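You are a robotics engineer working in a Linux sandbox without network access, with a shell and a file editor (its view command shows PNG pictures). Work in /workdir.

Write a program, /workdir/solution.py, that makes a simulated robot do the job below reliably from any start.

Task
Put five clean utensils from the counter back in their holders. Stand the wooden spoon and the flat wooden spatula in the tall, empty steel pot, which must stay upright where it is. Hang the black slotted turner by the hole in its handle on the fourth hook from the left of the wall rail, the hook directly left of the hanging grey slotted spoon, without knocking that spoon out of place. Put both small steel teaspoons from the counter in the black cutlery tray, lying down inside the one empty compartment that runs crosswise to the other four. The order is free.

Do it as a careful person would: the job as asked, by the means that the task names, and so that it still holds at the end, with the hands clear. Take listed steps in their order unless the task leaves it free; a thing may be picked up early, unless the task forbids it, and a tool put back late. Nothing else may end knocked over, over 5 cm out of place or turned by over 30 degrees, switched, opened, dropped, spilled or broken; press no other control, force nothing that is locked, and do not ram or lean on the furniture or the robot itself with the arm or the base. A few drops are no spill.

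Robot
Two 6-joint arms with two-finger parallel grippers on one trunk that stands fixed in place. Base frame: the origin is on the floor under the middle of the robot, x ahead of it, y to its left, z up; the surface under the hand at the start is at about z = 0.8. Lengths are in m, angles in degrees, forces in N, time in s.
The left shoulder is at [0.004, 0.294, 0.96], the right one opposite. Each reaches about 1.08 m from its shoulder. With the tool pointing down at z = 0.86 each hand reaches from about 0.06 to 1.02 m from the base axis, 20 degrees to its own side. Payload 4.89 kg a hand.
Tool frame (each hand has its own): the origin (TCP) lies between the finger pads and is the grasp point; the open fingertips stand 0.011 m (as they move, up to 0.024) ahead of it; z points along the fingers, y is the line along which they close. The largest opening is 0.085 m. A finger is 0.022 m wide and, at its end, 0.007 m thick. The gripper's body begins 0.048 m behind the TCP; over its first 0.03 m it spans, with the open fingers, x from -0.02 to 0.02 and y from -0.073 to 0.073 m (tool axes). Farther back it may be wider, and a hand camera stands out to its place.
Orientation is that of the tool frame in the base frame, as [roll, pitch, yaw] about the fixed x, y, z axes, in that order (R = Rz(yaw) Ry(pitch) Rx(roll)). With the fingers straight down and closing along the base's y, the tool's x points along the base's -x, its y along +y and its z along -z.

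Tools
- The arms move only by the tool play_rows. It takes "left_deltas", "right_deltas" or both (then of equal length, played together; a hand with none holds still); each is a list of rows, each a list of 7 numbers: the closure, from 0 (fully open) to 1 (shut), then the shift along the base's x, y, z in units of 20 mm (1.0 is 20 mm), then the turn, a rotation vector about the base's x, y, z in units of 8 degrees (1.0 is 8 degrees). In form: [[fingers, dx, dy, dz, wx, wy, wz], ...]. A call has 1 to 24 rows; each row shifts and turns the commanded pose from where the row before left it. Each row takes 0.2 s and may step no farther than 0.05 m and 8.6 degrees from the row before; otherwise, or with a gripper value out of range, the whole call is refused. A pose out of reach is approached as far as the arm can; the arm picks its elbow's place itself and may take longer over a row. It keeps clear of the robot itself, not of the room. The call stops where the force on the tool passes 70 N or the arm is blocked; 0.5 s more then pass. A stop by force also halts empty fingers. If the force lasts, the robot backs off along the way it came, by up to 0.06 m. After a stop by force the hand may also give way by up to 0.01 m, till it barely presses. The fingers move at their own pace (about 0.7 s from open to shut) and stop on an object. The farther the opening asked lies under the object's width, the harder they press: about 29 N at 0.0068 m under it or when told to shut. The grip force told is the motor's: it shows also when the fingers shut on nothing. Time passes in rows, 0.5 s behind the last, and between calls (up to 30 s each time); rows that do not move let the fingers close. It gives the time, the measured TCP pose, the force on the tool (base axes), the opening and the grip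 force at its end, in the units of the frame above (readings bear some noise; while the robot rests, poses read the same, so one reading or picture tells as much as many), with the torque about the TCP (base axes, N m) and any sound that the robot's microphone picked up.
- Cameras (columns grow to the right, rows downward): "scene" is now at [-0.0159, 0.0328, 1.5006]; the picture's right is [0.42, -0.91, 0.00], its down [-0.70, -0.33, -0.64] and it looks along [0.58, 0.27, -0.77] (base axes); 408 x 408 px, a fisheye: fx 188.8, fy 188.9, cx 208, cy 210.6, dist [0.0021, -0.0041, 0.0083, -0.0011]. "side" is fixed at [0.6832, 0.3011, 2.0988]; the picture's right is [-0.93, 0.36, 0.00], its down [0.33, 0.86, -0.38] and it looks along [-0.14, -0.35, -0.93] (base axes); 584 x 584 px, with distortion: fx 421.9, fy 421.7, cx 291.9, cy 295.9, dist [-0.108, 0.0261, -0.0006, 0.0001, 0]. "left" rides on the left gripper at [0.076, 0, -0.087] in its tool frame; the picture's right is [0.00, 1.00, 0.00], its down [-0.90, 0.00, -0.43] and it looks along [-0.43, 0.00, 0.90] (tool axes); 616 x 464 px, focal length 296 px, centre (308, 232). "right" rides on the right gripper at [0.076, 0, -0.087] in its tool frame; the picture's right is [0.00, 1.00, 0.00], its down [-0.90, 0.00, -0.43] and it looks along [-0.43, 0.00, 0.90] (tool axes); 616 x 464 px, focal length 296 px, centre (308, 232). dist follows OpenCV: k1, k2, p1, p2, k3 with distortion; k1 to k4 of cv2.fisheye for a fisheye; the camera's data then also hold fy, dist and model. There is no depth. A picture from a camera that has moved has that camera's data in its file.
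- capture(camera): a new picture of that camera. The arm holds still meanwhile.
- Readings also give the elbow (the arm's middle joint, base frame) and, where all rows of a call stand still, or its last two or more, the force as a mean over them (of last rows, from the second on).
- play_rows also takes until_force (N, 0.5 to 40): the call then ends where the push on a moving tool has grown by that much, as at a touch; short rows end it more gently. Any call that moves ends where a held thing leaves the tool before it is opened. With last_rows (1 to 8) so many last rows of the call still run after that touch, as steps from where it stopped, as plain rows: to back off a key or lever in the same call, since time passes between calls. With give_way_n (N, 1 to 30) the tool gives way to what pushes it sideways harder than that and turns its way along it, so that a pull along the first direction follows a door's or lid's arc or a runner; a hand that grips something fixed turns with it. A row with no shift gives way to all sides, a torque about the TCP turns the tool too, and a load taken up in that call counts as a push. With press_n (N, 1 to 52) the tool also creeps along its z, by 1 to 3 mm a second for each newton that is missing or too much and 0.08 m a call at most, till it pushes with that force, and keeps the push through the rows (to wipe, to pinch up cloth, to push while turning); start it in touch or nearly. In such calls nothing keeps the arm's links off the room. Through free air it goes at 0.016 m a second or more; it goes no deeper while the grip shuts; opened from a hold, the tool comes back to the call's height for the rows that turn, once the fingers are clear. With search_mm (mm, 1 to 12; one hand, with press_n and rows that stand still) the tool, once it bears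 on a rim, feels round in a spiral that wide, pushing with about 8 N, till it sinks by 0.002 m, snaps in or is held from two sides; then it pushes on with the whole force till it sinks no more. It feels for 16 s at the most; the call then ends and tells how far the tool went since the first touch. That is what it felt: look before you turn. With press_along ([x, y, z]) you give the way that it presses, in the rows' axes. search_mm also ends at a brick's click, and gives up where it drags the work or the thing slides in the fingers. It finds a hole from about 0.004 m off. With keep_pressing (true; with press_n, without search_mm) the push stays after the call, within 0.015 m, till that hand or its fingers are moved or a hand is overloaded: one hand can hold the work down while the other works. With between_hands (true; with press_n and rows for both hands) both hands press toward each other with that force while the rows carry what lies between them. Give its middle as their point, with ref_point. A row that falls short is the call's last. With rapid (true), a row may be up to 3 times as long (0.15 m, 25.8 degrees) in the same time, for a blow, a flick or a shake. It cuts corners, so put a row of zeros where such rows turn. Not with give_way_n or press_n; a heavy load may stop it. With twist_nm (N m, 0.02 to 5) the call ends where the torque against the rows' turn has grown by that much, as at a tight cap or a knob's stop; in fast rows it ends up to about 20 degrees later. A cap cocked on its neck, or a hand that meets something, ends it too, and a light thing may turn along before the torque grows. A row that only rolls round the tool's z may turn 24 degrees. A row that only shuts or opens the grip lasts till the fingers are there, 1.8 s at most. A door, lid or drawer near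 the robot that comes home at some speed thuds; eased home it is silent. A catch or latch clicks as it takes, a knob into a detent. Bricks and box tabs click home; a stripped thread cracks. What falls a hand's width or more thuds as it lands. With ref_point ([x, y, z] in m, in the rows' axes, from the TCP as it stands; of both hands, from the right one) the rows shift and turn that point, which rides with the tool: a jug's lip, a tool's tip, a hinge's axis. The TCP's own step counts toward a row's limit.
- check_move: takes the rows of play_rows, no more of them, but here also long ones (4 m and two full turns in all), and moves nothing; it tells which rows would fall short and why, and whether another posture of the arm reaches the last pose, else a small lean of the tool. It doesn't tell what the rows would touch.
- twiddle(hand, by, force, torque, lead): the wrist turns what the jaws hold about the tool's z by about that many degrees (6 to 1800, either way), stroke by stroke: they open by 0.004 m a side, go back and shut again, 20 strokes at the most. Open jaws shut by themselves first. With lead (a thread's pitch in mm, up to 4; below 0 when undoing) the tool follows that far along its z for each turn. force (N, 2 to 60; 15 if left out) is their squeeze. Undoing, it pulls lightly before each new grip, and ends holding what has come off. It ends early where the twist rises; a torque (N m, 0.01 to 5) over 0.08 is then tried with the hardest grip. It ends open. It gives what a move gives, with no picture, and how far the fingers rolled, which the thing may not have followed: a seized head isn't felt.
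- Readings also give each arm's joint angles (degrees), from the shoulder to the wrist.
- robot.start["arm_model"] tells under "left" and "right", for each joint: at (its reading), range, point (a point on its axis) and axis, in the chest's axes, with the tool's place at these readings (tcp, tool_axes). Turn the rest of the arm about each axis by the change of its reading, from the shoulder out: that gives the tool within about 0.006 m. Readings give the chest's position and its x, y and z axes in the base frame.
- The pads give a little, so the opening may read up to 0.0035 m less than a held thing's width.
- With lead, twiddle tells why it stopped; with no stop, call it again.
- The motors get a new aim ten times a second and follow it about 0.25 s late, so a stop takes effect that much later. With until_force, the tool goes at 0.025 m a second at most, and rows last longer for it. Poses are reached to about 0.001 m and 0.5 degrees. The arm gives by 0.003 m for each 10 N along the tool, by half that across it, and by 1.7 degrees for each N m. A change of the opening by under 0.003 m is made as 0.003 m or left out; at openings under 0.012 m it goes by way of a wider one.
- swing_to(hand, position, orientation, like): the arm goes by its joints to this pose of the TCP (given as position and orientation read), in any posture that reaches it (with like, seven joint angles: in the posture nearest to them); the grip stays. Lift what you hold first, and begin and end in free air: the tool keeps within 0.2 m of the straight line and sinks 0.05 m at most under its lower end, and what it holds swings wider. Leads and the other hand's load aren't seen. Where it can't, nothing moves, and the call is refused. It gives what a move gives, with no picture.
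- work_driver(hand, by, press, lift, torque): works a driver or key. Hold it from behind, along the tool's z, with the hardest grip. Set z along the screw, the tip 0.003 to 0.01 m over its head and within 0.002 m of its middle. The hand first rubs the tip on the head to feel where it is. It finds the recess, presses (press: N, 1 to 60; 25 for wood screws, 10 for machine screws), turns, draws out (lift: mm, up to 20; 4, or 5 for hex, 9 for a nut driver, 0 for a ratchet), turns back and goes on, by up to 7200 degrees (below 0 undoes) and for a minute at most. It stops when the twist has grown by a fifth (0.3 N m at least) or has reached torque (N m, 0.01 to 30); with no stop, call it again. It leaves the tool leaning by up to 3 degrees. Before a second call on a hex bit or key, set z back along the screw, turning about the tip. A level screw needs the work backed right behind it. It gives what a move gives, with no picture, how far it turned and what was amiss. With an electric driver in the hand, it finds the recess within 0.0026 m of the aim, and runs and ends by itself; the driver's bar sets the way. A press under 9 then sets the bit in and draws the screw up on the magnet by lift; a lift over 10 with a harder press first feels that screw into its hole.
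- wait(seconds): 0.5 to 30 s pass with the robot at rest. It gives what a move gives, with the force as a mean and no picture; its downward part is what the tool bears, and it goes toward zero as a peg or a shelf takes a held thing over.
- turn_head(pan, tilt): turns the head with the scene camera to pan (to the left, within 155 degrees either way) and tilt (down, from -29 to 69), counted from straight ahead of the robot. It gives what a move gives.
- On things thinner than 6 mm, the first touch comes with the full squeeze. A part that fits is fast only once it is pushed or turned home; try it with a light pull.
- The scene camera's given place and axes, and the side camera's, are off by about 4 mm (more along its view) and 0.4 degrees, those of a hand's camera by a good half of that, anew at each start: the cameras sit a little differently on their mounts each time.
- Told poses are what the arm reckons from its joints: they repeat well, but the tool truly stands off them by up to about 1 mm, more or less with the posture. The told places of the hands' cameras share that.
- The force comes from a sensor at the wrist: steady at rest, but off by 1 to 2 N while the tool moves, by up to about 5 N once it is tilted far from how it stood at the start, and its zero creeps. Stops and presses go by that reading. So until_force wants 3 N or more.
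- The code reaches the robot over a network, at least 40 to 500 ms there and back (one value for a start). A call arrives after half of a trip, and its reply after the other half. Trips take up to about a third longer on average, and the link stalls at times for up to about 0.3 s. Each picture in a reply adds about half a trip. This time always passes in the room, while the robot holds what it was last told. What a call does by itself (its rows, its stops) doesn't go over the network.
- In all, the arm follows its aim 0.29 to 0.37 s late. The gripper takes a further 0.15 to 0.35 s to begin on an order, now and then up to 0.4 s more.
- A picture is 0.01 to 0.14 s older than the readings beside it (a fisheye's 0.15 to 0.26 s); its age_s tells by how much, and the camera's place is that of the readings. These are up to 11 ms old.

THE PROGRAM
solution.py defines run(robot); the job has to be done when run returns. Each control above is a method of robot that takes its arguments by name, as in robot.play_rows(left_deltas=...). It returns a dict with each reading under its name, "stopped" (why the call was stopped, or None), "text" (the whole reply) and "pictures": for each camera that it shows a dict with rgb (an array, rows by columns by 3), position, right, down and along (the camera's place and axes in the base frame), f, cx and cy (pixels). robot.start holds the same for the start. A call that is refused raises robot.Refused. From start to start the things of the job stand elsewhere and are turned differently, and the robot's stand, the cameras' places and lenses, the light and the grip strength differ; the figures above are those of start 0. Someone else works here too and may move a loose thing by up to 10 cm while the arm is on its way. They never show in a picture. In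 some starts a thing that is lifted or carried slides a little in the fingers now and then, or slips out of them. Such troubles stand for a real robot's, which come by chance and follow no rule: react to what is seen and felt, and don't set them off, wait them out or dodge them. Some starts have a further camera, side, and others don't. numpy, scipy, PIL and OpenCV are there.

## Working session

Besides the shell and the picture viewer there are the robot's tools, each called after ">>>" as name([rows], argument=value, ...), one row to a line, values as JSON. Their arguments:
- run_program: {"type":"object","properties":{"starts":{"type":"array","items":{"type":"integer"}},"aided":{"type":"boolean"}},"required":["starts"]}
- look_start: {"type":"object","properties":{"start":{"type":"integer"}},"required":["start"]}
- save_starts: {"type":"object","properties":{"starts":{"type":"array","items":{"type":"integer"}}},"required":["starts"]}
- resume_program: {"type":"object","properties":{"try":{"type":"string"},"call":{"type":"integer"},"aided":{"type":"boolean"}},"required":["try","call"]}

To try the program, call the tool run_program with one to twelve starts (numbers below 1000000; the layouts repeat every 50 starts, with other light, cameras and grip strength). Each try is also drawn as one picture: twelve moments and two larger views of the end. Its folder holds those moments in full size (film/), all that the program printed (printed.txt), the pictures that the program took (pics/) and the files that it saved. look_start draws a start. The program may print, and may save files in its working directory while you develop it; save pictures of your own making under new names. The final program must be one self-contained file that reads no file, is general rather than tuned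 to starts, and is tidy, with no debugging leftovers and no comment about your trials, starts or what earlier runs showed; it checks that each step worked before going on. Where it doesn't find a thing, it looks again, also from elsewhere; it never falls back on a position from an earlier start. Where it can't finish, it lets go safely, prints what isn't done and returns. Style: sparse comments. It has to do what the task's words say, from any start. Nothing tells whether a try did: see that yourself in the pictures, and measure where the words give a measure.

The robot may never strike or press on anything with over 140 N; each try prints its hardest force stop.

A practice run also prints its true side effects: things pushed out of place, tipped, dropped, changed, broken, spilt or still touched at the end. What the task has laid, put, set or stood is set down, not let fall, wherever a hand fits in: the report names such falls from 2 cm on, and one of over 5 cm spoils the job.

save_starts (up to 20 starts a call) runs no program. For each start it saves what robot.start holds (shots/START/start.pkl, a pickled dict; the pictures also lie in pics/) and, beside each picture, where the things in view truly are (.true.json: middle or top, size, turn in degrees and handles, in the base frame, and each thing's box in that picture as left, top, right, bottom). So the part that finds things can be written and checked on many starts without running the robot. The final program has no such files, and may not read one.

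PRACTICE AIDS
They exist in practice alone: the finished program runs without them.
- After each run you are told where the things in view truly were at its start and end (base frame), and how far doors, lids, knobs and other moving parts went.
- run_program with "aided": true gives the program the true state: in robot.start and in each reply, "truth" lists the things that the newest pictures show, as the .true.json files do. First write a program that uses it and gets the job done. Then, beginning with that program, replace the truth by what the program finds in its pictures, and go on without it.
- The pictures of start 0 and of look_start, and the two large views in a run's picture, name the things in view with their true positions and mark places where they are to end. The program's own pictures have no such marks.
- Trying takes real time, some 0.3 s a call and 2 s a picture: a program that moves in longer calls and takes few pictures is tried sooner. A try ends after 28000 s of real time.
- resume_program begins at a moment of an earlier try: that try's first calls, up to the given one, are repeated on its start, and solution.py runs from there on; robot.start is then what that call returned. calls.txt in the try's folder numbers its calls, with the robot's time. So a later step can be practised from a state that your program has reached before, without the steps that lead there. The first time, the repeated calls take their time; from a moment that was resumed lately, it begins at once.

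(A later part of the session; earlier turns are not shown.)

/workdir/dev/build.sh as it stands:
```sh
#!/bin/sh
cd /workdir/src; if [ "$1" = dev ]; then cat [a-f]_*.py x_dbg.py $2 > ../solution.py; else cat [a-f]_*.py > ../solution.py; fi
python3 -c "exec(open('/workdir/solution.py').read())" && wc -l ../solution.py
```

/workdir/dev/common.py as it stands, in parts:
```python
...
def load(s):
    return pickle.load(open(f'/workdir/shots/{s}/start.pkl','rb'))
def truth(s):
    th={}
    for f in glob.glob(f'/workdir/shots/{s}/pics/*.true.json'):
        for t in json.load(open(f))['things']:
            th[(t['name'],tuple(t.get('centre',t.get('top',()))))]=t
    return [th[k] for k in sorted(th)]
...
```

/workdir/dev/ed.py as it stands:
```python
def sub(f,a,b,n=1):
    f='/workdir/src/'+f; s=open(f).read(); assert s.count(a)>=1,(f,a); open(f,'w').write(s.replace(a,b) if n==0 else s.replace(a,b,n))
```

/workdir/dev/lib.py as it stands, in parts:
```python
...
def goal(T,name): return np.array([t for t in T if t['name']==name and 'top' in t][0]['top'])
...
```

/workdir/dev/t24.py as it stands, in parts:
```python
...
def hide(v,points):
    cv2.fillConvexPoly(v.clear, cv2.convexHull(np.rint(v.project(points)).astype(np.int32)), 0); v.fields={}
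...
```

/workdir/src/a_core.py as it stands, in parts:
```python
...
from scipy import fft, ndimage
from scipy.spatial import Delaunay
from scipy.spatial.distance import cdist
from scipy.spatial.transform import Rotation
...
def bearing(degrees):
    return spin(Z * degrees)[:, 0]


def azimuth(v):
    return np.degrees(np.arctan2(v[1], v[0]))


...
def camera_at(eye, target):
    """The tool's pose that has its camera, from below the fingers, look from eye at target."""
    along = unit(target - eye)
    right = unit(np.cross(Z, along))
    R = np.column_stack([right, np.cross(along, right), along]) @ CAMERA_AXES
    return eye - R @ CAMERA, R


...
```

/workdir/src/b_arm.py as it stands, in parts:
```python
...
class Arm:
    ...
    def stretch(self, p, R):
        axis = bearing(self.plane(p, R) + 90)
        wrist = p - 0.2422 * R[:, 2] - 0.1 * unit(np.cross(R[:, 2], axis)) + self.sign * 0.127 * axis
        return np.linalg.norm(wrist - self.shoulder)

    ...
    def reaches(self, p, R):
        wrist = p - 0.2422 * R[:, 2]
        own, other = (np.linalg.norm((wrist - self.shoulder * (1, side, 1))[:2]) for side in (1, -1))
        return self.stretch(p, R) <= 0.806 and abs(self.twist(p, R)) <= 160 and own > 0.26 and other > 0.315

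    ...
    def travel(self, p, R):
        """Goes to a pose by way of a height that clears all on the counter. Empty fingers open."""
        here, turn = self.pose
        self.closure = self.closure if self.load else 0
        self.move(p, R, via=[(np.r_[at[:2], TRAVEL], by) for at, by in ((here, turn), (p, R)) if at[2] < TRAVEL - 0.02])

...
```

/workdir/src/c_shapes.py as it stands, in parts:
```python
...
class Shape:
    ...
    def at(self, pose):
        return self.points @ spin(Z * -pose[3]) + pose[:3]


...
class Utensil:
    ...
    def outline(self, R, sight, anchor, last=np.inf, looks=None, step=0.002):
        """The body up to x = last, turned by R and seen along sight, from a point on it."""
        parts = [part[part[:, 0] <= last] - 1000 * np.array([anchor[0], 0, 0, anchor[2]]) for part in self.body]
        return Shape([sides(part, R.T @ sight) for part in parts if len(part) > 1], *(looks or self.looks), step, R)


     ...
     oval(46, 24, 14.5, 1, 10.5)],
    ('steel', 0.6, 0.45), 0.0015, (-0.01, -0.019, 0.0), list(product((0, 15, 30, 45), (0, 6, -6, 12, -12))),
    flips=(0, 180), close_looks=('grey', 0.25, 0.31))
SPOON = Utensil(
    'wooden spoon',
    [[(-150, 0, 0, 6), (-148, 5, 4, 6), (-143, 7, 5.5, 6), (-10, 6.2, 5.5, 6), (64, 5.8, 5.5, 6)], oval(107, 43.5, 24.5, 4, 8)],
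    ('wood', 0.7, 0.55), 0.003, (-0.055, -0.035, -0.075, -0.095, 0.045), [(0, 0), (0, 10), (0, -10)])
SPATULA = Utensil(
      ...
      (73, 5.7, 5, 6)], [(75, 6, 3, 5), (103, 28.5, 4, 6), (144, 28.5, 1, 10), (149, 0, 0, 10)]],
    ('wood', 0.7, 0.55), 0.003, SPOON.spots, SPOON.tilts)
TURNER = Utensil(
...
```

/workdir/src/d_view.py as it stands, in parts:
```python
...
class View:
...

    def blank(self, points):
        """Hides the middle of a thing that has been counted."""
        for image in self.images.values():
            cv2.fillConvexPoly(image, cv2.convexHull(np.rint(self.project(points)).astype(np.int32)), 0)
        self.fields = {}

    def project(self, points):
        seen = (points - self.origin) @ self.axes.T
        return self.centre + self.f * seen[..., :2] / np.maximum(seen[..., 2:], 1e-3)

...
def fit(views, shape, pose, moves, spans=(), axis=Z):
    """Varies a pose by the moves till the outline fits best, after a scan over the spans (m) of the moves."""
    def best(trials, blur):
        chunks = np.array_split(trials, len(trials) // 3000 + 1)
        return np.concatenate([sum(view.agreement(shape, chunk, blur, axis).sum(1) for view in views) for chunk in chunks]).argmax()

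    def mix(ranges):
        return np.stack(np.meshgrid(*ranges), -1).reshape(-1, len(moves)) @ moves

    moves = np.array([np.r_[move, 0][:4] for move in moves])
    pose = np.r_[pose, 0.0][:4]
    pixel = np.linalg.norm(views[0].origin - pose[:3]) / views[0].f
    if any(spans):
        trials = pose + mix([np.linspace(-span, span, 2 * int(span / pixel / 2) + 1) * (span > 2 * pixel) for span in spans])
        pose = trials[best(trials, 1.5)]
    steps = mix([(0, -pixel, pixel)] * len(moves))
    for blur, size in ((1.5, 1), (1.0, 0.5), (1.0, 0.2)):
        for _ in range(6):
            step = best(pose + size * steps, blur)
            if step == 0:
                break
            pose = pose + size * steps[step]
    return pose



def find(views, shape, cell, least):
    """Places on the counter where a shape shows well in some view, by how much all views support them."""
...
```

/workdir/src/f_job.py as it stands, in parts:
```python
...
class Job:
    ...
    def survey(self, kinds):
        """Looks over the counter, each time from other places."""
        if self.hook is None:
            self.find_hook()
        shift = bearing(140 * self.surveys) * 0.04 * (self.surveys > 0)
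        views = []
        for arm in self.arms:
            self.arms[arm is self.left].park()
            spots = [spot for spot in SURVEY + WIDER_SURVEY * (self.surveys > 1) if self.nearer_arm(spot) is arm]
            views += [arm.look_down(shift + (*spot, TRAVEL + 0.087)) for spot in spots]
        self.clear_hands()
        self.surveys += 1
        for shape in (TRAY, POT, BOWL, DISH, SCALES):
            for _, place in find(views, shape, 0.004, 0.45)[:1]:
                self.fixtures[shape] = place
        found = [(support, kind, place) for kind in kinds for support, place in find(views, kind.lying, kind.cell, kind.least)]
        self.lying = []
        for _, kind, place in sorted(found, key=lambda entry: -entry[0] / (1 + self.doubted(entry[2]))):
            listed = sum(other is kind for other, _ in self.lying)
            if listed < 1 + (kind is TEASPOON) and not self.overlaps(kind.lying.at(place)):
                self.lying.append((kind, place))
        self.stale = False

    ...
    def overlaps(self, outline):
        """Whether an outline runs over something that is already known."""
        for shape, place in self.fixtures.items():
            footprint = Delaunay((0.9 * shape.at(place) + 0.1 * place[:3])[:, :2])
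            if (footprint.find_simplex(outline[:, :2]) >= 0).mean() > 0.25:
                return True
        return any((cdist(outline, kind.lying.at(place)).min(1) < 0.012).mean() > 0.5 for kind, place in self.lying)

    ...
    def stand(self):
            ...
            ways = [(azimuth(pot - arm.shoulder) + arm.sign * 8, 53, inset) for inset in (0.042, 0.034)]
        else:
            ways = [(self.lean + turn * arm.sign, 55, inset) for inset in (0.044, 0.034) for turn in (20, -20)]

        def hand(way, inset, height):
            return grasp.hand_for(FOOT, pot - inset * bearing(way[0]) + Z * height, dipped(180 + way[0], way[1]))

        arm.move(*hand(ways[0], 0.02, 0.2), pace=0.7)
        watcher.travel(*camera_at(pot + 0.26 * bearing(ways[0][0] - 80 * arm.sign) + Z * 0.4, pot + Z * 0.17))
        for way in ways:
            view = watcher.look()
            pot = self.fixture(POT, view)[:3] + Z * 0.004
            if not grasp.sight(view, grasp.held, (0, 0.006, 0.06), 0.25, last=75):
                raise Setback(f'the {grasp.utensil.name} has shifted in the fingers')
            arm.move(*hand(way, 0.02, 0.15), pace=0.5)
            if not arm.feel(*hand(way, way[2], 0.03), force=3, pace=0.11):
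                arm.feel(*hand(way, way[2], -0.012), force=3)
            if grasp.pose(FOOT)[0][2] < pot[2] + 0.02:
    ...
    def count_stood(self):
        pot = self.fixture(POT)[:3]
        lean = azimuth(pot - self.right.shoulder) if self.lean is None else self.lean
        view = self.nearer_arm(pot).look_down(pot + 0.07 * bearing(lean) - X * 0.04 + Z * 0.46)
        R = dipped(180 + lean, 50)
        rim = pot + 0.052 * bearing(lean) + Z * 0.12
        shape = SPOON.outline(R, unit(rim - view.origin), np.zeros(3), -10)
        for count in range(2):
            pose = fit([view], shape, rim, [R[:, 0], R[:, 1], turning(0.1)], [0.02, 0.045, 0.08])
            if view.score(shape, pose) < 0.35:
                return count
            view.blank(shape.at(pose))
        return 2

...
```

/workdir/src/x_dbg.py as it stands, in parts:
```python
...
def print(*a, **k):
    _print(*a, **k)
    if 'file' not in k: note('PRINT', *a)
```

```bash
cd /workdir/dev; cat > t26.py <<'E'
from lib import *
rd=load(0); L,Rr=Arm(None,rd,'left'),Arm(None,rd,'right')
rows=[]
for s in range(40):
    T=truth(s); pot=goal(T,'oil pot'); rows.append((s,pot))
for s,pot in sorted(rows,key=lambda r:-r[1][1]):
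    o=[]
    for arm,w in ((L,Rr),(Rr,L)):
        lean=azimuth(pot-arm.shoulder)+arm.sign*8
        for turn in (0,20):
            o.append('|')
            for b in (80,100,120):
                P=camera_at(pot + 0.26 * bearing(lean+turn*arm.sign - b * arm.sign) + Z * 0.4, pot + Z * 0.17)
                o.append(f'{w.stretch(*P):.2f}'+('' if w.reaches(*P) else '*'))
    print(s,pot[:2],*o)
E
python t26.py
```

```text
22 [0.622 0.318] | 0.77 0.72 0.69 | 0.85* 0.77 0.72 | 0.52 0.46 0.43 | 0.59 0.52 0.46
7 [0.497 0.317] | 0.68 0.64 0.63 | 0.75 0.68 0.64 | 0.45 0.41* 0.39* | 0.50 0.45 0.41*
15 [0.475 0.304] | 0.66 0.62 0.61 | 0.72 0.66 0.62 | 0.44* 0.40* 0.38* | 0.48 0.44* 0.40*
25 [0.56  0.298] | 0.71 0.66 0.64 | 0.78 0.71 0.66 | 0.48 0.43 0.41 | 0.54 0.48 0.43
32 [0.548 0.295] | 0.70 0.65 0.63 | 0.77 0.70 0.65 | 0.47 0.42 0.40* | 0.53 0.47 0.42
23 [0.464 0.292] | 0.64 0.60 0.60 | 0.70 0.64 0.60 | 0.43* 0.40* 0.38* | 0.47 0.43* 0.40*
4 [0.5  0.28] | 0.65 0.61 0.61 | 0.72 0.65 0.61 | 0.44 0.41* 0.39* | 0.49 0.44 0.41*
30 [0.587 0.277] | 0.71 0.66 0.64 | 0.79 0.71 0.66 | 0.49 0.44 0.42 | 0.56 0.49 0.44
10 [0.564 0.273] | 0.69 0.64 0.63 | 0.76 0.69 0.64 | 0.48 0.43 0.41 | 0.54 0.48 0.43
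12 [0.51  0.273] | 0.65 0.61 0.60 | 0.72 0.65 0.61 | 0.45 0.41* 0.39* | 0.50 0.45 0.41*
27 [0.6   0.273] | 0.72 0.67 0.65 | 0.79 0.72 0.67 | 0.50 0.45 0.42 | 0.57 0.50 0.45
6 [0.452 0.269] | 0.61 0.58 0.58 | 0.67 0.61 0.58 | 0.43* 0.40* 0.38* | 0.47 0.43* 0.40*
20 [0.569 0.269] | 0.69 0.64 0.63 | 0.76 0.69 0.64 | 0.48 0.43 0.41 | 0.54 0.48 0.43
1 [0.524 0.265] | 0.66 0.61 0.61 | 0.72 0.66 0.61 | 0.45 0.41* 0.40* | 0.51 0.45 0.41*
36 [0.476 0.262] | 0.62 0.59 0.59 | 0.68 0.62 0.59 | 0.43* 0.40* 0.38* | 0.48 0.43* 0.40*
19 [0.575 0.259] | 0.69 0.64 0.62 | 0.76 0.69 0.64 | 0.48 0.44 0.41 | 0.54 0.48 0.44
21 [0.448 0.258] | 0.60 0.57 0.58 | 0.66 0.60 0.57 | 0.42* 0.40* 0.38* | 0.46 0.42* 0.40*
9 [0.501 0.254] | 0.63 0.59 0.59 | 0.70 0.63 0.59 | 0.44 0.40* 0.39* | 0.49 0.44 0.40*
37 [0.557 0.24 ] | 0.66 0.61 0.60 | 0.73 0.66 0.61 | 0.47 0.43 0.41 | 0.53 0.47 0.43
39 [0.566 0.24 ] | 0.67 0.62 0.61 | 0.74 0.67 0.62 | 0.48 0.43 0.41 | 0.54 0.48 0.43
14 [0.522 0.239] | 0.63 0.59 0.59 | 0.70 0.63 0.59 | 0.45 0.41* 0.40* | 0.50 0.45 0.41*
29 [0.512 0.238] | 0.62 0.59 0.58 | 0.69 0.62 0.59 | 0.44 0.41* 0.40* | 0.50 0.44 0.41*
8 [0.449 0.234] | 0.58 0.55 0.56 | 0.64 0.58 0.55 | 0.42* 0.39* 0.38* | 0.46 0.42* 0.39*
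17 [0.463 0.229] | 0.58 0.56 0.56 | 0.64 0.58 0.56 | 0.42* 0.39* 0.39* | 0.47 0.42* 0.39*
24 [0.621 0.224] | 0.70 0.64 0.63 | 0.77 0.70 0.64 | 0.51 0.46 0.44 | 0.58 0.51 0.46
26 [0.483 0.221] | 0.59 0.56 0.57 | 0.65 0.59 0.56 | 0.43 0.40* 0.39* | 0.48 0.43 0.40*
2 [0.554 0.218] | 0.64 0.60 0.59 | 0.71 0.64 0.60 | 0.47 0.43 0.41 | 0.53 0.47 0.43
34 [0.588 0.213] | 0.66 0.61 0.60 | 0.73 0.66 0.61 | 0.49 0.44 0.43 | 0.55 0.49 0.44
11 [0.559 0.211] | 0.64 0.59 0.59 | 0.71 0.64 0.59 | 0.47 0.43 0.42 | 0.53 0.47 0.43
0 [0.511 0.197] | 0.59 0.56 0.56 | 0.65 0.59 0.56 | 0.44 0.41* 0.40 | 0.50 0.44 0.41*
18 [0.537 0.197] | 0.61 0.57 0.57 | 0.68 0.61 0.57 | 0.46 0.42 0.41 | 0.51 0.46 0.42
16 [0.63  0.195] | 0.68 0.63 0.61 | 0.75 0.68 0.63 | 0.52 0.47 0.45 | 0.59 0.52 0.47
5 [0.542 0.191] | 0.61 0.57 0.57 | 0.68 0.61 0.57 | 0.46 0.42 0.41 | 0.52 0.46 0.42
31 [0.649 0.189] | 0.69 0.64 0.62 | 0.77 0.69 0.64 | 0.54 0.49 0.46 | 0.61 0.54 0.49
28 [0.472 0.172] | 0.55 0.52 0.54 | 0.60 0.55 0.52 | 0.42 0.40* 0.40* | 0.47 0.42 0.40*
3 [0.561 0.162] | 0.60 0.56 0.56 | 0.67 0.60 0.56 | 0.48 0.44 0.43 | 0.54 0.48 0.44
33 [0.589 0.162] | 0.63 0.58 0.57 | 0.69 0.63 0.58 | 0.50 0.45 0.44 | 0.56 0.50 0.45
35 [0.507 0.149] | 0.56 0.53 0.53 | 0.61 0.56 0.53 | 0.44 0.41 0.41 | 0.50 0.44 0.41
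13 [0.501 0.147] | 0.55 0.52 0.53 | 0.61 0.55 0.52 | 0.44 0.41 0.41 | 0.49 0.44 0.41
38 [0.549 0.121] | 0.57 0.53 0.53 | 0.63 0.57 0.53 | 0.47 0.44 0.43 | 0.53 0.47 0.44
```

```bash
cd /workdir/dev; python - <<'E'
from ed import sub
sub('d_view.py','''    def blank(self, points):
        """Hides the middle of a thing that has been counted."""
        for image in self.images.values():
            cv2.fillConvexPoly(image, cv2.convexHull(np.rint(self.project(points)).astype(np.int32)), 0)
        self.fields = {}
''','''    def hide(self, points, channel=None):
        """Takes what an outline covers out of sight, or only out of one channel."""
        cv2.fillConvexPoly(self.images.get(channel, self.clear), cv2.convexHull(np.rint(self.project(points)).astype(np.int32)), 0)
        self.fields = {}
''')
sub('f_job.py','view.blank(shape.at(pose))','view.hide(shape.at(pose), shape.channel)')
sub('f_job.py','''                self.fixtures[shape] = place
        found =''','''                self.fixtures[shape] = place
        for view, (shape, place) in product(views, self.fixtures.items()):
            view.hide(shape.at(place))
        found =''')
sub('f_job.py','''        """Whether an outline runs over something that is already known."""
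        for shape, place in self.fixtures.items():
            footprint = Delaunay((0.9 * shape.at(place) + 0.1 * place[:3])[:, :2])
            if (footprint.find_simplex(outline[:, :2]) >= 0).mean() > 0.25:
                return True
''','''        """Whether an outline runs over a utensil that is already listed."""
''')
sub('a_core.py','from scipy.spatial import Delaunay\n','')
sub('c_shapes.py',"('steel', 0.6, 0.45)","('steel', 0.6, 0.4)")
sub('c_shapes.py',"""(-0.055, -0.035, -0.075, -0.095, 0.045), [(0, 0), (0, 10), (0, -10)])""","""(-0.055, -0.035, -0.075, -0.095, 0.045), [(0, 0), (0, 10), (0, -10)],
    close_looks=('wood', 0.7, 0.66))""")
sub('c_shapes.py',"""0.003, SPOON.spots, SPOON.tilts)""","""0.003, SPOON.spots, SPOON.tilts, close_looks=('wood', 0.7, 0.66))""")
sub('f_job.py','''        watcher.travel(*camera_at(pot + 0.26 * bearing(ways[0][0] - 80 * arm.sign) + Z * 0.4, pot + Z * 0.17))
''','''        posts = [camera_at(pot + 0.26 * bearing(ways[0][0] - aside * arm.sign) + Z * 0.4, pot + Z * 0.17)
                 for aside in (80, 95, 110, 65, 50)]
        watcher.travel(*max(posts, key=lambda post: watcher.reaches(*post)))
''')
sub('d_view.py','''    return pose



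def find''','''    return pose


def find''')
E
grep -n "View.project\|def project" -A3 ../src/d_view.py | head; ./build.sh dev; cd ..; python -c "import solution"
```

```text
46:    def project(self, points):
47-        seen = (points - self.origin) @ self.axes.T
48-        return self.centre + self.f * seen[..., :2] / np.maximum(seen[..., 2:], 1e-3)
49-
1029 ../solution.py
```

>>> run_program(starts=[22,24,25,26,27,28,29,30])

```text
start 22: the program ran to its end; ended at 832 s after 358 calls; force stops 0; side effects: none; picture: runs/019_start22/film.png
truly, at the start (base frame, m): wooden spoon middle [0.37, 0.17, 0.808], turned -90.0 degrees; oil pot top [0.622, 0.318, 0.804], turned -142.0 degrees; wooden spatula middle [0.276, 0.27, 0.806], turned 90.0 degrees; turner middle [0.59, 0.04, 0.81], turned -180.0 degrees; fourth utensil rail hook top [0.937, -0.007, 1.405], turned -90.0 degrees; teaspoon middle [0.656, 0.158, 0.807], turned -9.0 degrees; cutlery tray top [0.44, -0.042, 0.804], turned 0.0 degrees; teaspoon middle [0.659, -0.151, 0.807], turned -95.0 degrees; slotted spoon middle [0.938, -0.1, 1.247], turned 173.0 degrees; spoon middle [0.486, -0.243, 0.813], turned -96.0 degrees; soup spoon middle [0.555, -0.243, 0.813], turned -96.0 degrees; sponge middle [0.538, -0.395, 0.816]; cutlery tray middle [0.44, -0.18, 0.825], turned 0.0 degrees; fork middle [0.419, -0.213, 0.815], turned 89.0 degrees; soup spoon middle [0.529, -0.183, 0.813], turned 84.0 degrees; spoon middle [0.462, -0.183, 0.813], turned 84.0 degrees
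truly, at the end (base frame, m): wooden spoon middle [0.658, 0.328, 0.932], turned -162.0 degrees; oil pot top [0.622, 0.318, 0.804], turned -142.0 degrees; wooden spatula middle [0.671, 0.312, 0.914], turned 177.0 degrees; turner middle [0.94, -0.007, 1.246], turned -1.0 degrees; fourth utensil rail hook top [0.937, -0.007, 1.405], turned -90.0 degrees; teaspoon middle [0.476, -0.043, 0.811], turned 5.0 degrees; cutlery tray top [0.44, -0.042, 0.804], turned 0.0 degrees; teaspoon middle [0.665, -0.069, 0.805], turned -111.0 degrees; slotted spoon middle [0.938, -0.1, 1.247], turned 173.0 degrees; right burner knob middle [0.561, 0.607, 0.858], turned to -0.0 degrees (shut 0.0, open 170.0); pan support middle [0.682, 0.561, 0.912], turned -94.0 degrees; sponge middle [0.538, -0.395, 0.816]; mesh colander middle [0.659, 0.848, 0.945], turned -90.0 degrees
truly, parts that move: right burner knob turns from 0 (shut) to 170 (open) degrees: -0 at the start, -0 to -0 on the way, -0 at the end; middle burner knob turns from 0 (shut) to 170 (open) degrees: -0 at the start, -0 to -0 on the way, -0 at the end; kitchen scale tare button slides from 0 (shut) to 2 (open) mm: -0 at the start, -0 to -0 on the way, -0 at the end; second socket switch turns from -7 (shut) to 7 (open) degrees: 7 at the start, 7 to 7 on the way, 7 at the end; top right unit drawer slides from 0 (shut) to 595 (open) mm: 0 at the start, 0 to 0 on the way, 0 at the end
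Done: the turner on its hook
Setback: the teaspoon slipped out
Setback: the teaspoon is not where it was
Setback: the teaspoon is not where it was
Setback: the right arm did not get through: it fell short
Setback: the teaspoon is not where it was
Setback: the teaspoon is not where it was
Setback: the right arm did not get through: it fell short
Not done: both teaspoons in the tray
Done: the wooden spoon and spatula in the pot

start 24: the program ran to its end; ended at 447 s after 182 calls; force stops 0; side effects: none; picture: runs/019_start24/film.png
truly, at the start (base frame, m): wooden spoon middle [0.37, 0.07, 0.808], turned -90.0 degrees; oil pot top [0.621, 0.224, 0.804], turned 150.0 degrees; wooden spatula middle [0.29, 0.07, 0.806], turned -90.0 degrees; turner middle [0.59, -0.06, 0.81], turned -180.0 degrees; fourth utensil rail hook top [0.937, -0.107, 1.405], turned -90.0 degrees; teaspoon middle [0.503, 0.129, 0.807], turned 94.0 degrees; cutlery tray top [0.44, -0.142, 0.804], turned 0.0 degrees; teaspoon middle [0.635, -0.285, 0.807], turned -84.0 degrees; slotted spoon middle [0.938, -0.2, 1.247], turned 173.0 degrees; pan support middle [0.682, 0.461, 0.912], turned -94.0 degrees; steel pot for used oil middle [0.621, 0.224, 0.858], turned 150.0 degrees; right burner knob middle [0.561, 0.507, 0.858], turned to -0.0 degrees (shut 0.0, open 170.0)
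truly, at the end (base frame, m): wooden spoon middle [0.658, 0.231, 0.93], turned -171.0 degrees; oil pot top [0.62, 0.225, 0.804], turned 150.0 degrees; wooden spatula middle [0.668, 0.214, 0.914], turned 168.0 degrees; turner middle [0.938, -0.107, 1.246], turned -13.0 degrees; fourth utensil rail hook top [0.937, -0.107, 1.405], turned -90.0 degrees; teaspoon middle [0.477, -0.145, 0.811], turned -170.0 degrees; cutlery tray top [0.44, -0.142, 0.804], turned 0.0 degrees; teaspoon middle [0.403, -0.143, 0.811], turned -174.0 degrees; slotted spoon middle [0.938, -0.2, 1.247], turned 173.0 degrees; right burner knob middle [0.561, 0.507, 0.858], turned to -0.0 degrees (shut 0.0, open 170.0); middle burner knob middle [0.567, 0.67, 0.858], turned to -0.0 degrees (shut 0.0, open 170.0); fried drumstick middle [0.615, 0.738, 0.936], turned -90.0 degrees; fried thigh middle [0.665, 0.689, 0.938], turned -90.0 degrees; sponge middle [0.538, -0.495, 0.816]; mesh colander middle [0.659, 0.748, 0.945], turned -90.0 degrees; pan support middle [0.682, 0.461, 0.912], turned -94.0 degrees
truly, parts that move: right burner knob turns from 0 (shut) to 170 (open) degrees: -0 at the start, -0 to -0 on the way, -0 at the end; middle burner knob turns from 0 (shut) to 170 (open) degrees: -0 at the start, -0 to -0 on the way, -0 at the end; top right unit drawer slides from 0 (shut) to 595 (open) mm: 0 at the start, 0 to 0 on the way, 0 at the end; socket switch turns from -7 (shut) to 7 (open) degrees: -7 at the start, -7 to -7 on the way, -7 at the end; second socket switch turns from -7 (shut) to 7 (open) degrees: 7 at the start, 7 to 7 on the way, 7 at the end; kitchen scale tare button slides from 0 (shut) to 2 (open) mm: -0 at the start, -0 to -0 on the way, -0 at the end
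Done: the turner on its hook
Done: both teaspoons in the tray
Done: the wooden spoon and spatula in the pot

start 25: the program ran to its end; ended at 507 s after 217 calls; force stops 0; side effects: none; picture: runs/019_start25/film.png
truly, at the start (base frame, m): wooden spoon middle [0.32, 0.17, 0.808], turned -90.0 degrees; oil pot top [0.56, 0.298, 0.804], turned 60.0 degrees; wooden spatula middle [0.24, 0.17, 0.806], turned -90.0 degrees; turner middle [0.54, 0.04, 0.81], turned -180.0 degrees; fourth utensil rail hook top [0.887, -0.007, 1.405], turned -90.0 degrees; teaspoon middle [0.474, 0.165, 0.807], turned 171.0 degrees; cutlery tray top [0.39, -0.042, 0.804], turned 0.0 degrees; teaspoon middle [0.653, -0.225, 0.807], turned 91.0 degrees; slotted spoon middle [0.888, -0.1, 1.247], turned 173.0 degrees; soup spoon middle [0.505, -0.243, 0.813], turned -96.0 degrees; spoon middle [0.436, -0.243, 0.813], turned -96.0 degrees; sponge middle [0.488, -0.395, 0.816]; soup spoon middle [0.479, -0.183, 0.813], turned 84.0 degrees; cutlery tray middle [0.39, -0.18, 0.825], turned 0.0 degrees; spoon middle [0.412, -0.183, 0.813], turned 84.0 degrees
truly, at the end (base frame, m): wooden spoon middle [0.599, 0.305, 0.931], turned -167.0 degrees; oil pot top [0.56, 0.298, 0.804], turned 60.0 degrees; wooden spatula middle [0.61, 0.291, 0.914], turned 172.0 degrees; turner middle [0.889, -0.007, 1.246], turned 3.0 degrees; fourth utensil rail hook top [0.887, -0.007, 1.405], turned -90.0 degrees; teaspoon middle [0.428, -0.046, 0.812], turned -172.0 degrees; cutlery tray top [0.39, -0.042, 0.804], turned 0.0 degrees; teaspoon middle [0.354, -0.043, 0.811], turned -175.0 degrees; slotted spoon middle [0.888, -0.1, 1.247], turned 173.0 degrees; right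 burner knob middle [0.511, 0.607, 0.858], turned to -0.0 degrees (shut 0.0, open 170.0); pan support middle [0.632, 0.561, 0.912], turned -94.0 degrees; middle burner knob middle [0.517, 0.77, 0.858], turned to -0.0 degrees (shut 0.0, open 170.0); fried thigh middle [0.615, 0.789, 0.938], turned -90.0 degrees; fried drumstick middle [0.565, 0.838, 0.936], turned -90.0 degrees; sponge middle [0.488, -0.395, 0.816]; mesh colander middle [0.609, 0.848, 0.945], turned -90.0 degrees
truly, parts that move: right burner knob turns from 0 (shut) to 170 (open) degrees: -0 at the start, -0 to -0 on the way, -0 at the end; middle burner knob turns from 0 (shut) to 170 (open) degrees: -0 at the start, -0 to -0 on the way, -0 at the end; kitchen scale tare button slides from 0 (shut) to 2 (open) mm: -0 at the start, -0 to -0 on the way, -0 at the end; second socket switch turns from -7 (shut) to 7 (open) degrees: 7 at the start, 7 to 7 on the way, 7 at the end; socket switch turns from -7 (shut) to 7 (open) degrees: -7 at the start, -7 to -7 on the way, -7 at the end; top right unit drawer slides from 0 (shut) to 595 (open) mm: 0 at the start, 0 to 0 on the way, 0 at the end
Setback: the turner is not where it was
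Done: the turner on its hook
Done: both teaspoons in the tray
Done: the wooden spoon and spatula in the pot

start 26: the program ran to its end; ended at 409 s after 182 calls; force stops 0; side effects: none; picture: runs/019_start26/film.png
truly, at the start (base frame, m): wooden spoon middle [0.32, 0.07, 0.808], turned -90.0 degrees; oil pot top [0.483, 0.221, 0.804], turned -147.0 degrees; wooden spatula middle [0.24, 0.07, 0.806], turned -90.0 degrees; turner middle [0.54, -0.06, 0.81], turned 180.0 degrees; fourth utensil rail hook top [0.887, -0.107, 1.405], turned -90.0 degrees; teaspoon middle [0.586, 0.068, 0.807], turned -144.0 degrees; cutlery tray top [0.39, -0.142, 0.804], turned 0.0 degrees; teaspoon middle [0.602, -0.296, 0.807], turned -56.0 degrees; slotted spoon middle [0.888, -0.2, 1.247], turned 173.0 degrees
truly, at the end (base frame, m): wooden spoon middle [0.519, 0.222, 0.931], turned -178.0 degrees; oil pot top [0.481, 0.222, 0.804], turned -146.0 degrees; wooden spatula middle [0.527, 0.204, 0.914], turned 163.0 degrees; turner middle [0.89, -0.107, 1.246], turned 0.0 degrees; fourth utensil rail hook top [0.887, -0.107, 1.405], turned -90.0 degrees; teaspoon middle [0.353, -0.142, 0.811], turned -175.0 degrees; cutlery tray top [0.39, -0.142, 0.804], turned 0.0 degrees; teaspoon middle [0.429, -0.144, 0.811], turned -169.0 degrees; slotted spoon middle [0.888, -0.2, 1.247], turned 173.0 degrees; right burner knob middle [0.511, 0.507, 0.858], turned to -0.0 degrees (shut 0.0, open 170.0); fried drumstick middle [0.565, 0.738, 0.936], turned -90.0 degrees; middle burner knob middle [0.517, 0.67, 0.858], turned to -0.0 degrees (shut 0.0, open 170.0); fried thigh middle [0.616, 0.689, 0.938], turned -90.0 degrees; mesh colander middle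 [0.609, 0.748, 0.945], turned -90.0 degrees; sponge middle [0.488, -0.495, 0.816]; pan support middle [0.632, 0.461, 0.912], turned -94.0 degrees
truly, parts that move: right burner knob turns from 0 (shut) to 170 (open) degrees: -0 at the start, -0 to -0 on the way, -0 at the end; middle burner knob turns from 0 (shut) to 170 (open) degrees: -0 at the start, -0 to -0 on the way, -0 at the end; socket switch turns from -7 (shut) to 7 (open) degrees: -7 at the start, -7 to -7 on the way, -7 at the end; second socket switch turns from -7 (shut) to 7 (open) degrees: 7 at the start, 7 to 7 on the way, 7 at the end; top right unit drawer slides from 0 (shut) to 595 (open) mm: 0 at the start, 0 to 0 on the way, 0 at the end; kitchen scale tare button slides from 0 (shut) to 2 (open) mm: -0 at the start, -0 to -0 on the way, -0 at the end
Done: the turner on its hook
Done: both teaspoons in the tray
Done: the wooden spoon and spatula in the pot

start 27: the program ran to its end; ended at 591 s after 254 calls; force stops 0; side effects: none; picture: runs/019_start27/film.png
truly, at the start (base frame, m): wooden spoon middle [0.37, 0.12, 0.808], turned -90.0 degrees; oil pot top [0.6, 0.273, 0.804], turned -42.0 degrees; wooden spatula middle [0.294, 0.167, 0.806], turned 94.0 degrees; turner middle [0.59, -0.01, 0.81], turned 180.0 degrees; fourth utensil rail hook top [0.937, -0.057, 1.405], turned -90.0 degrees; teaspoon middle [0.538, 0.11, 0.807], turned -172.0 degrees; cutlery tray top [0.44, -0.092, 0.804], turned 0.0 degrees; teaspoon middle [0.639, -0.151, 0.807], turned 67.0 degrees; slotted spoon middle [0.938, -0.15, 1.247], turned 173.0 degrees
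truly, at the end (base frame, m): wooden spoon middle [0.636, 0.276, 0.933], turned -167.0 degrees; oil pot top [0.599, 0.272, 0.804], turned -42.0 degrees; wooden spatula middle [0.647, 0.262, 0.914], turned 173.0 degrees; turner middle [0.939, -0.057, 1.246], turned 7.0 degrees; fourth utensil rail hook top [0.937, -0.057, 1.405], turned -90.0 degrees; teaspoon middle [0.404, -0.091, 0.811], turned -176.0 degrees; cutlery tray top [0.44, -0.092, 0.804], turned 0.0 degrees; teaspoon middle [0.555, -0.087, 0.839], turned -170.0 degrees; slotted spoon middle [0.938, -0.15, 1.247], turned 173.0 degrees; right burner knob middle [0.561, 0.557, 0.858], turned to -0.0 degrees (shut 0.0, open 170.0); middle burner knob middle [0.567, 0.72, 0.858], turned to -0.0 degrees (shut 0.0, open 170.0); fried drumstick middle [0.615, 0.788, 0.936], turned -90.0 degrees; pan support middle [0.682, 0.511, 0.912], turned -94.0 degrees; fried thigh middle [0.666, 0.739, 0.938], turned -90.0 degrees; sponge middle [0.538, -0.445, 0.816]; mesh colander middle [0.659, 0.798, 0.945], turned -90.0 degrees
truly, parts that move: right burner knob turns from 0 (shut) to 170 (open) degrees: -0 at the start, -0 to -0 on the way, -0 at the end; middle burner knob turns from 0 (shut) to 170 (open) degrees: -0 at the start, -0 to -0 on the way, -0 at the end; top right unit drawer slides from 0 (shut) to 595 (open) mm: 0 at the start, 0 to 0 on the way, 0 at the end; socket switch turns from -7 (shut) to 7 (open) degrees: -7 at the start, -7 to -7 on the way, -7 at the end; second socket switch turns from -7 (shut) to 7 (open) degrees: 7 at the start, 7 to 7 on the way, 7 at the end; kitchen scale tare button slides from 0 (shut) to 2 (open) mm: -0 at the start, -0 to -0 on the way, -0 at the end
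Setback: the turner slipped out
Done: the turner on its hook
Setback: the teaspoon slipped out
Setback: the right arm did not get through: stopped in row 1 (right hand): the held thing left the tool; the commanded pose is now the measured one
Setback: the teaspoon is not where it was
Done: both teaspoons in the tray
Done: the wooden spoon and spatula in the pot

start 28: the program ran to its end; ended at 399 s after 183 calls; force stops 0; side effects: none; picture: runs/019_start28/film.png
truly, at the start (base frame, m): wooden spoon middle [0.32, 0.07, 0.808], turned -90.0 degrees; oil pot top [0.472, 0.172, 0.804], turned -160.0 degrees; wooden spatula middle [0.232, 0.098, 0.806], turned 95.0 degrees; turner middle [0.54, -0.06, 0.81], turned 180.0 degrees; fourth utensil rail hook top [0.887, -0.107, 1.405], turned -90.0 degrees; teaspoon middle [0.602, 0.054, 0.807], turned -172.0 degrees; cutlery tray top [0.39, -0.142, 0.804], turned 0.0 degrees; teaspoon middle [0.618, -0.291, 0.807], turned 92.0 degrees; slotted spoon middle [0.888, -0.2, 1.247], turned 173.0 degrees
truly, at the end (base frame, m): wooden spoon middle [0.511, 0.166, 0.931], turned 176.0 degrees; oil pot top [0.472, 0.172, 0.804], turned -159.0 degrees; wooden spatula middle [0.518, 0.15, 0.914], turned 156.0 degrees; turner middle [0.89, -0.107, 1.246], turned 4.0 degrees; fourth utensil rail hook top [0.887, -0.107, 1.405], turned -90.0 degrees; teaspoon middle [0.43, -0.145, 0.811], turned -175.0 degrees; cutlery tray top [0.39, -0.142, 0.804], turned 0.0 degrees; teaspoon middle [0.353, -0.138, 0.811], turned -168.0 degrees; slotted spoon middle [0.888, -0.2, 1.247], turned 173.0 degrees; right burner knob middle [0.511, 0.507, 0.858], turned to -0.0 degrees (shut 0.0, open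 170.0); fried drumstick middle [0.565, 0.738, 0.936], turned -90.0 degrees; middle burner knob middle [0.517, 0.67, 0.858], turned to -0.0 degrees (shut 0.0, open 170.0); fried thigh middle [0.616, 0.689, 0.938], turned -90.0 degrees; mesh colander middle [0.609, 0.748, 0.945], turned -90.0 degrees; sponge middle [0.488, -0.495, 0.816]; pan support middle [0.632, 0.461, 0.912], turned -94.0 degrees
truly, parts that move: right burner knob turns from 0 (shut) to 170 (open) degrees: -0 at the start, -0 to -0 on the way, -0 at the end; middle burner knob turns from 0 (shut) to 170 (open) degrees: -0 at the start, -0 to -0 on the way, -0 at the end; socket switch turns from -7 (shut) to 7 (open) degrees: -7 at the start, -7 to -7 on the way, -7 at the end; top right unit drawer slides from 0 (shut) to 595 (open) mm: 0 at the start, 0 to 0 on the way, 0 at the end; kitchen scale tare button slides from 0 (shut) to 2 (open) mm: -0 at the start, -0 to -0 on the way, -0 at the end
Done: the turner on its hook
Done: both teaspoons in the tray
Done: the wooden spoon and spatula in the pot

start 29: the program ran to its end; ended at 921 s after 368 calls; force stops 0; side effects: none; picture: runs/019_start29/film.png
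truly, at the start (base frame, m): wooden spoon middle [0.32, 0.12, 0.808], turned -90.0 degrees; oil pot top [0.512, 0.238, 0.804], turned 129.0 degrees; wooden spatula middle [0.24, 0.12, 0.806], turned -90.0 degrees; turner middle [0.54, -0.01, 0.81], turned 180.0 degrees; fourth utensil rail hook top [0.887, -0.057, 1.405], turned -90.0 degrees; teaspoon middle [0.5, 0.08, 0.807], turned 180.0 degrees; cutlery tray top [0.39, -0.092, 0.804], turned 0.0 degrees; teaspoon middle [0.646, -0.207, 0.807], turned 88.0 degrees; slotted spoon middle [0.888, -0.15, 1.247], turned 173.0 degrees
truly, at the end (base frame, m): wooden spoon middle [0.55, 0.24, 0.93], turned -174.0 degrees; oil pot top [0.512, 0.238, 0.804], turned 129.0 degrees; wooden spatula middle [0.56, 0.226, 0.915], turned 166.0 degrees; turner middle [0.889, -0.057, 1.246], turned -4.0 degrees; fourth utensil rail hook top [0.887, -0.057, 1.405], turned -90.0 degrees; teaspoon middle [0.54, 0.119, 0.807], turned -173.0 degrees; cutlery tray top [0.39, -0.092, 0.804], turned 0.0 degrees; teaspoon middle [0.352, -0.093, 0.811], turned -175.0 degrees; slotted spoon middle [0.888, -0.15, 1.247], turned 173.0 degrees; right burner knob middle [0.511, 0.557, 0.858], turned to -0.0 degrees (shut 0.0, open 170.0); middle burner knob middle [0.517, 0.72, 0.858], turned to -0.0 degrees (shut 0.0, open 170.0); pan support middle [0.632, 0.511, 0.912], turned -94.0 degrees; fried thigh middle [0.616, 0.739, 0.938], turned -90.0 degrees; fried drumstick middle [0.565, 0.788, 0.936], turned -90.0 degrees; sponge middle [0.488, -0.445, 0.816]; mesh colander middle [0.609, 0.798, 0.945], turned -90.0 degrees
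truly, parts that move: right burner knob turns from 0 (shut) to 170 (open) degrees: -0 at the start, -0 to -0 on the way, -0 at the end; middle burner knob turns from 0 (shut) to 170 (open) degrees: -0 at the start, -0 to -0 on the way, -0 at the end; socket switch turns from -7 (shut) to 7 (open) degrees: -7 at the start, -7 to -7 on the way, -7 at the end; second socket switch turns from -7 (shut) to 7 (open) degrees: 7 at the start, 7 to 7 on the way, 7 at the end; kitchen scale tare button slides from 0 (shut) to 2 (open) mm: -0 at the start, -0 to -0 on the way, -0 at the end; top right unit drawer slides from 0 (shut) to 595 (open) mm: 0 at the start, 0 to 0 on the way, 0 at the end
Done: the turner on its hook
Setback: the grip failed at the teaspoon
Setback: the teaspoon is not where it was
Setback: the teaspoon is not where it was
Setback: the teaspoon is not where it was
Setback: the teaspoon is not where it was
Setback: the right arm did not get through: it fell short
Setback: the teaspoon is not where it was
Not done: both teaspoons in the tray
Done: the wooden spoon and spatula in the pot

start 30: the program ran to its end; ended at 413 s after 181 calls; force stops 0; side effects: none; picture: runs/019_start30/film.png
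truly, at the start (base frame, m): wooden spoon middle [0.32, 0.12, 0.808], turned -90.0 degrees; oil pot top [0.587, 0.277, 0.804], turned -164.0 degrees; wooden spatula middle [0.24, 0.12, 0.806], turned -90.0 degrees; turner middle [0.54, -0.01, 0.81], turned -180.0 degrees; fourth utensil rail hook top [0.887, -0.057, 1.405], turned -90.0 degrees; teaspoon middle [0.509, 0.114, 0.807], turned 179.0 degrees; cutlery tray top [0.39, -0.092, 0.804], turned 0.0 degrees; teaspoon middle [0.62, -0.208, 0.807], turned -125.0 degrees; slotted spoon middle [0.888, -0.15, 1.247], turned 173.0 degrees; soup spoon middle [0.505, -0.293, 0.813], turned -96.0 degrees; soup spoon middle [0.479, -0.233, 0.813], turned 84.0 degrees; spoon middle [0.436, -0.293, 0.813], turned -96.0 degrees; cutlery tray middle [0.39, -0.23, 0.825], turned 0.0 degrees; spoon middle [0.412, -0.233, 0.813], turned 84.0 degrees; fork middle [0.369, -0.263, 0.815], turned 89.0 degrees; sponge middle [0.488, -0.445, 0.816]
truly, at the end (base frame, m): wooden spoon middle [0.627, 0.28, 0.933], turned -167.0 degrees; oil pot top [0.586, 0.277, 0.804], turned -164.0 degrees; wooden spatula middle [0.635, 0.269, 0.914], turned 173.0 degrees; turner middle [0.888, -0.057, 1.246], turned -7.0 degrees; fourth utensil rail hook top [0.887, -0.057, 1.405], turned -90.0 degrees; teaspoon middle [0.353, -0.093, 0.811], turned -175.0 degrees; cutlery tray top [0.39, -0.092, 0.804], turned 0.0 degrees; teaspoon middle [0.431, -0.095, 0.811], turned -169.0 degrees; slotted spoon middle [0.888, -0.15, 1.247], turned 173.0 degrees; right burner knob middle [0.511, 0.557, 0.858], turned to -0.0 degrees (shut 0.0, open 170.0); pan support middle [0.632, 0.511, 0.912], turned -94.0 degrees; sponge middle [0.488, -0.445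, 0.816]; mesh colander middle [0.609, 0.798, 0.945], turned -90.0 degrees; spoon middle [0.436, -0.293, 0.813], turned -96.0 degrees; small fried chicken piece middle [0.665, 0.827, 0.935], turned -90.0 degrees; soup spoon middle [0.505, -0.293, 0.813], turned -96.0 degrees
truly, parts that move: right burner knob turns from 0 (shut) to 170 (open) degrees: -0 at the start, -0 to -0 on the way, -0 at the end; middle burner knob turns from 0 (shut) to 170 (open) degrees: -0 at the start, -0 to -0 on the way, -0 at the end; socket switch turns from -7 (shut) to 7 (open) degrees: -7 at the start, -7 to -7 on the way, -7 at the end; second socket switch turns from -7 (shut) to 7 (open) degrees: 7 at the start, 7 to 7 on the way, 7 at the end; kitchen scale tare button slides from 0 (shut) to 2 (open) mm: -0 at the start, -0 to -0 on the way, -0 at the end; top right unit drawer slides from 0 (shut) to 595 (open) mm: 0 at the start, 0 to 0 on the way, 0 at the end
Done: the turner on its hook
Done: both teaspoons in the tray
Done: the wooden spoon and spatula in the pot
```

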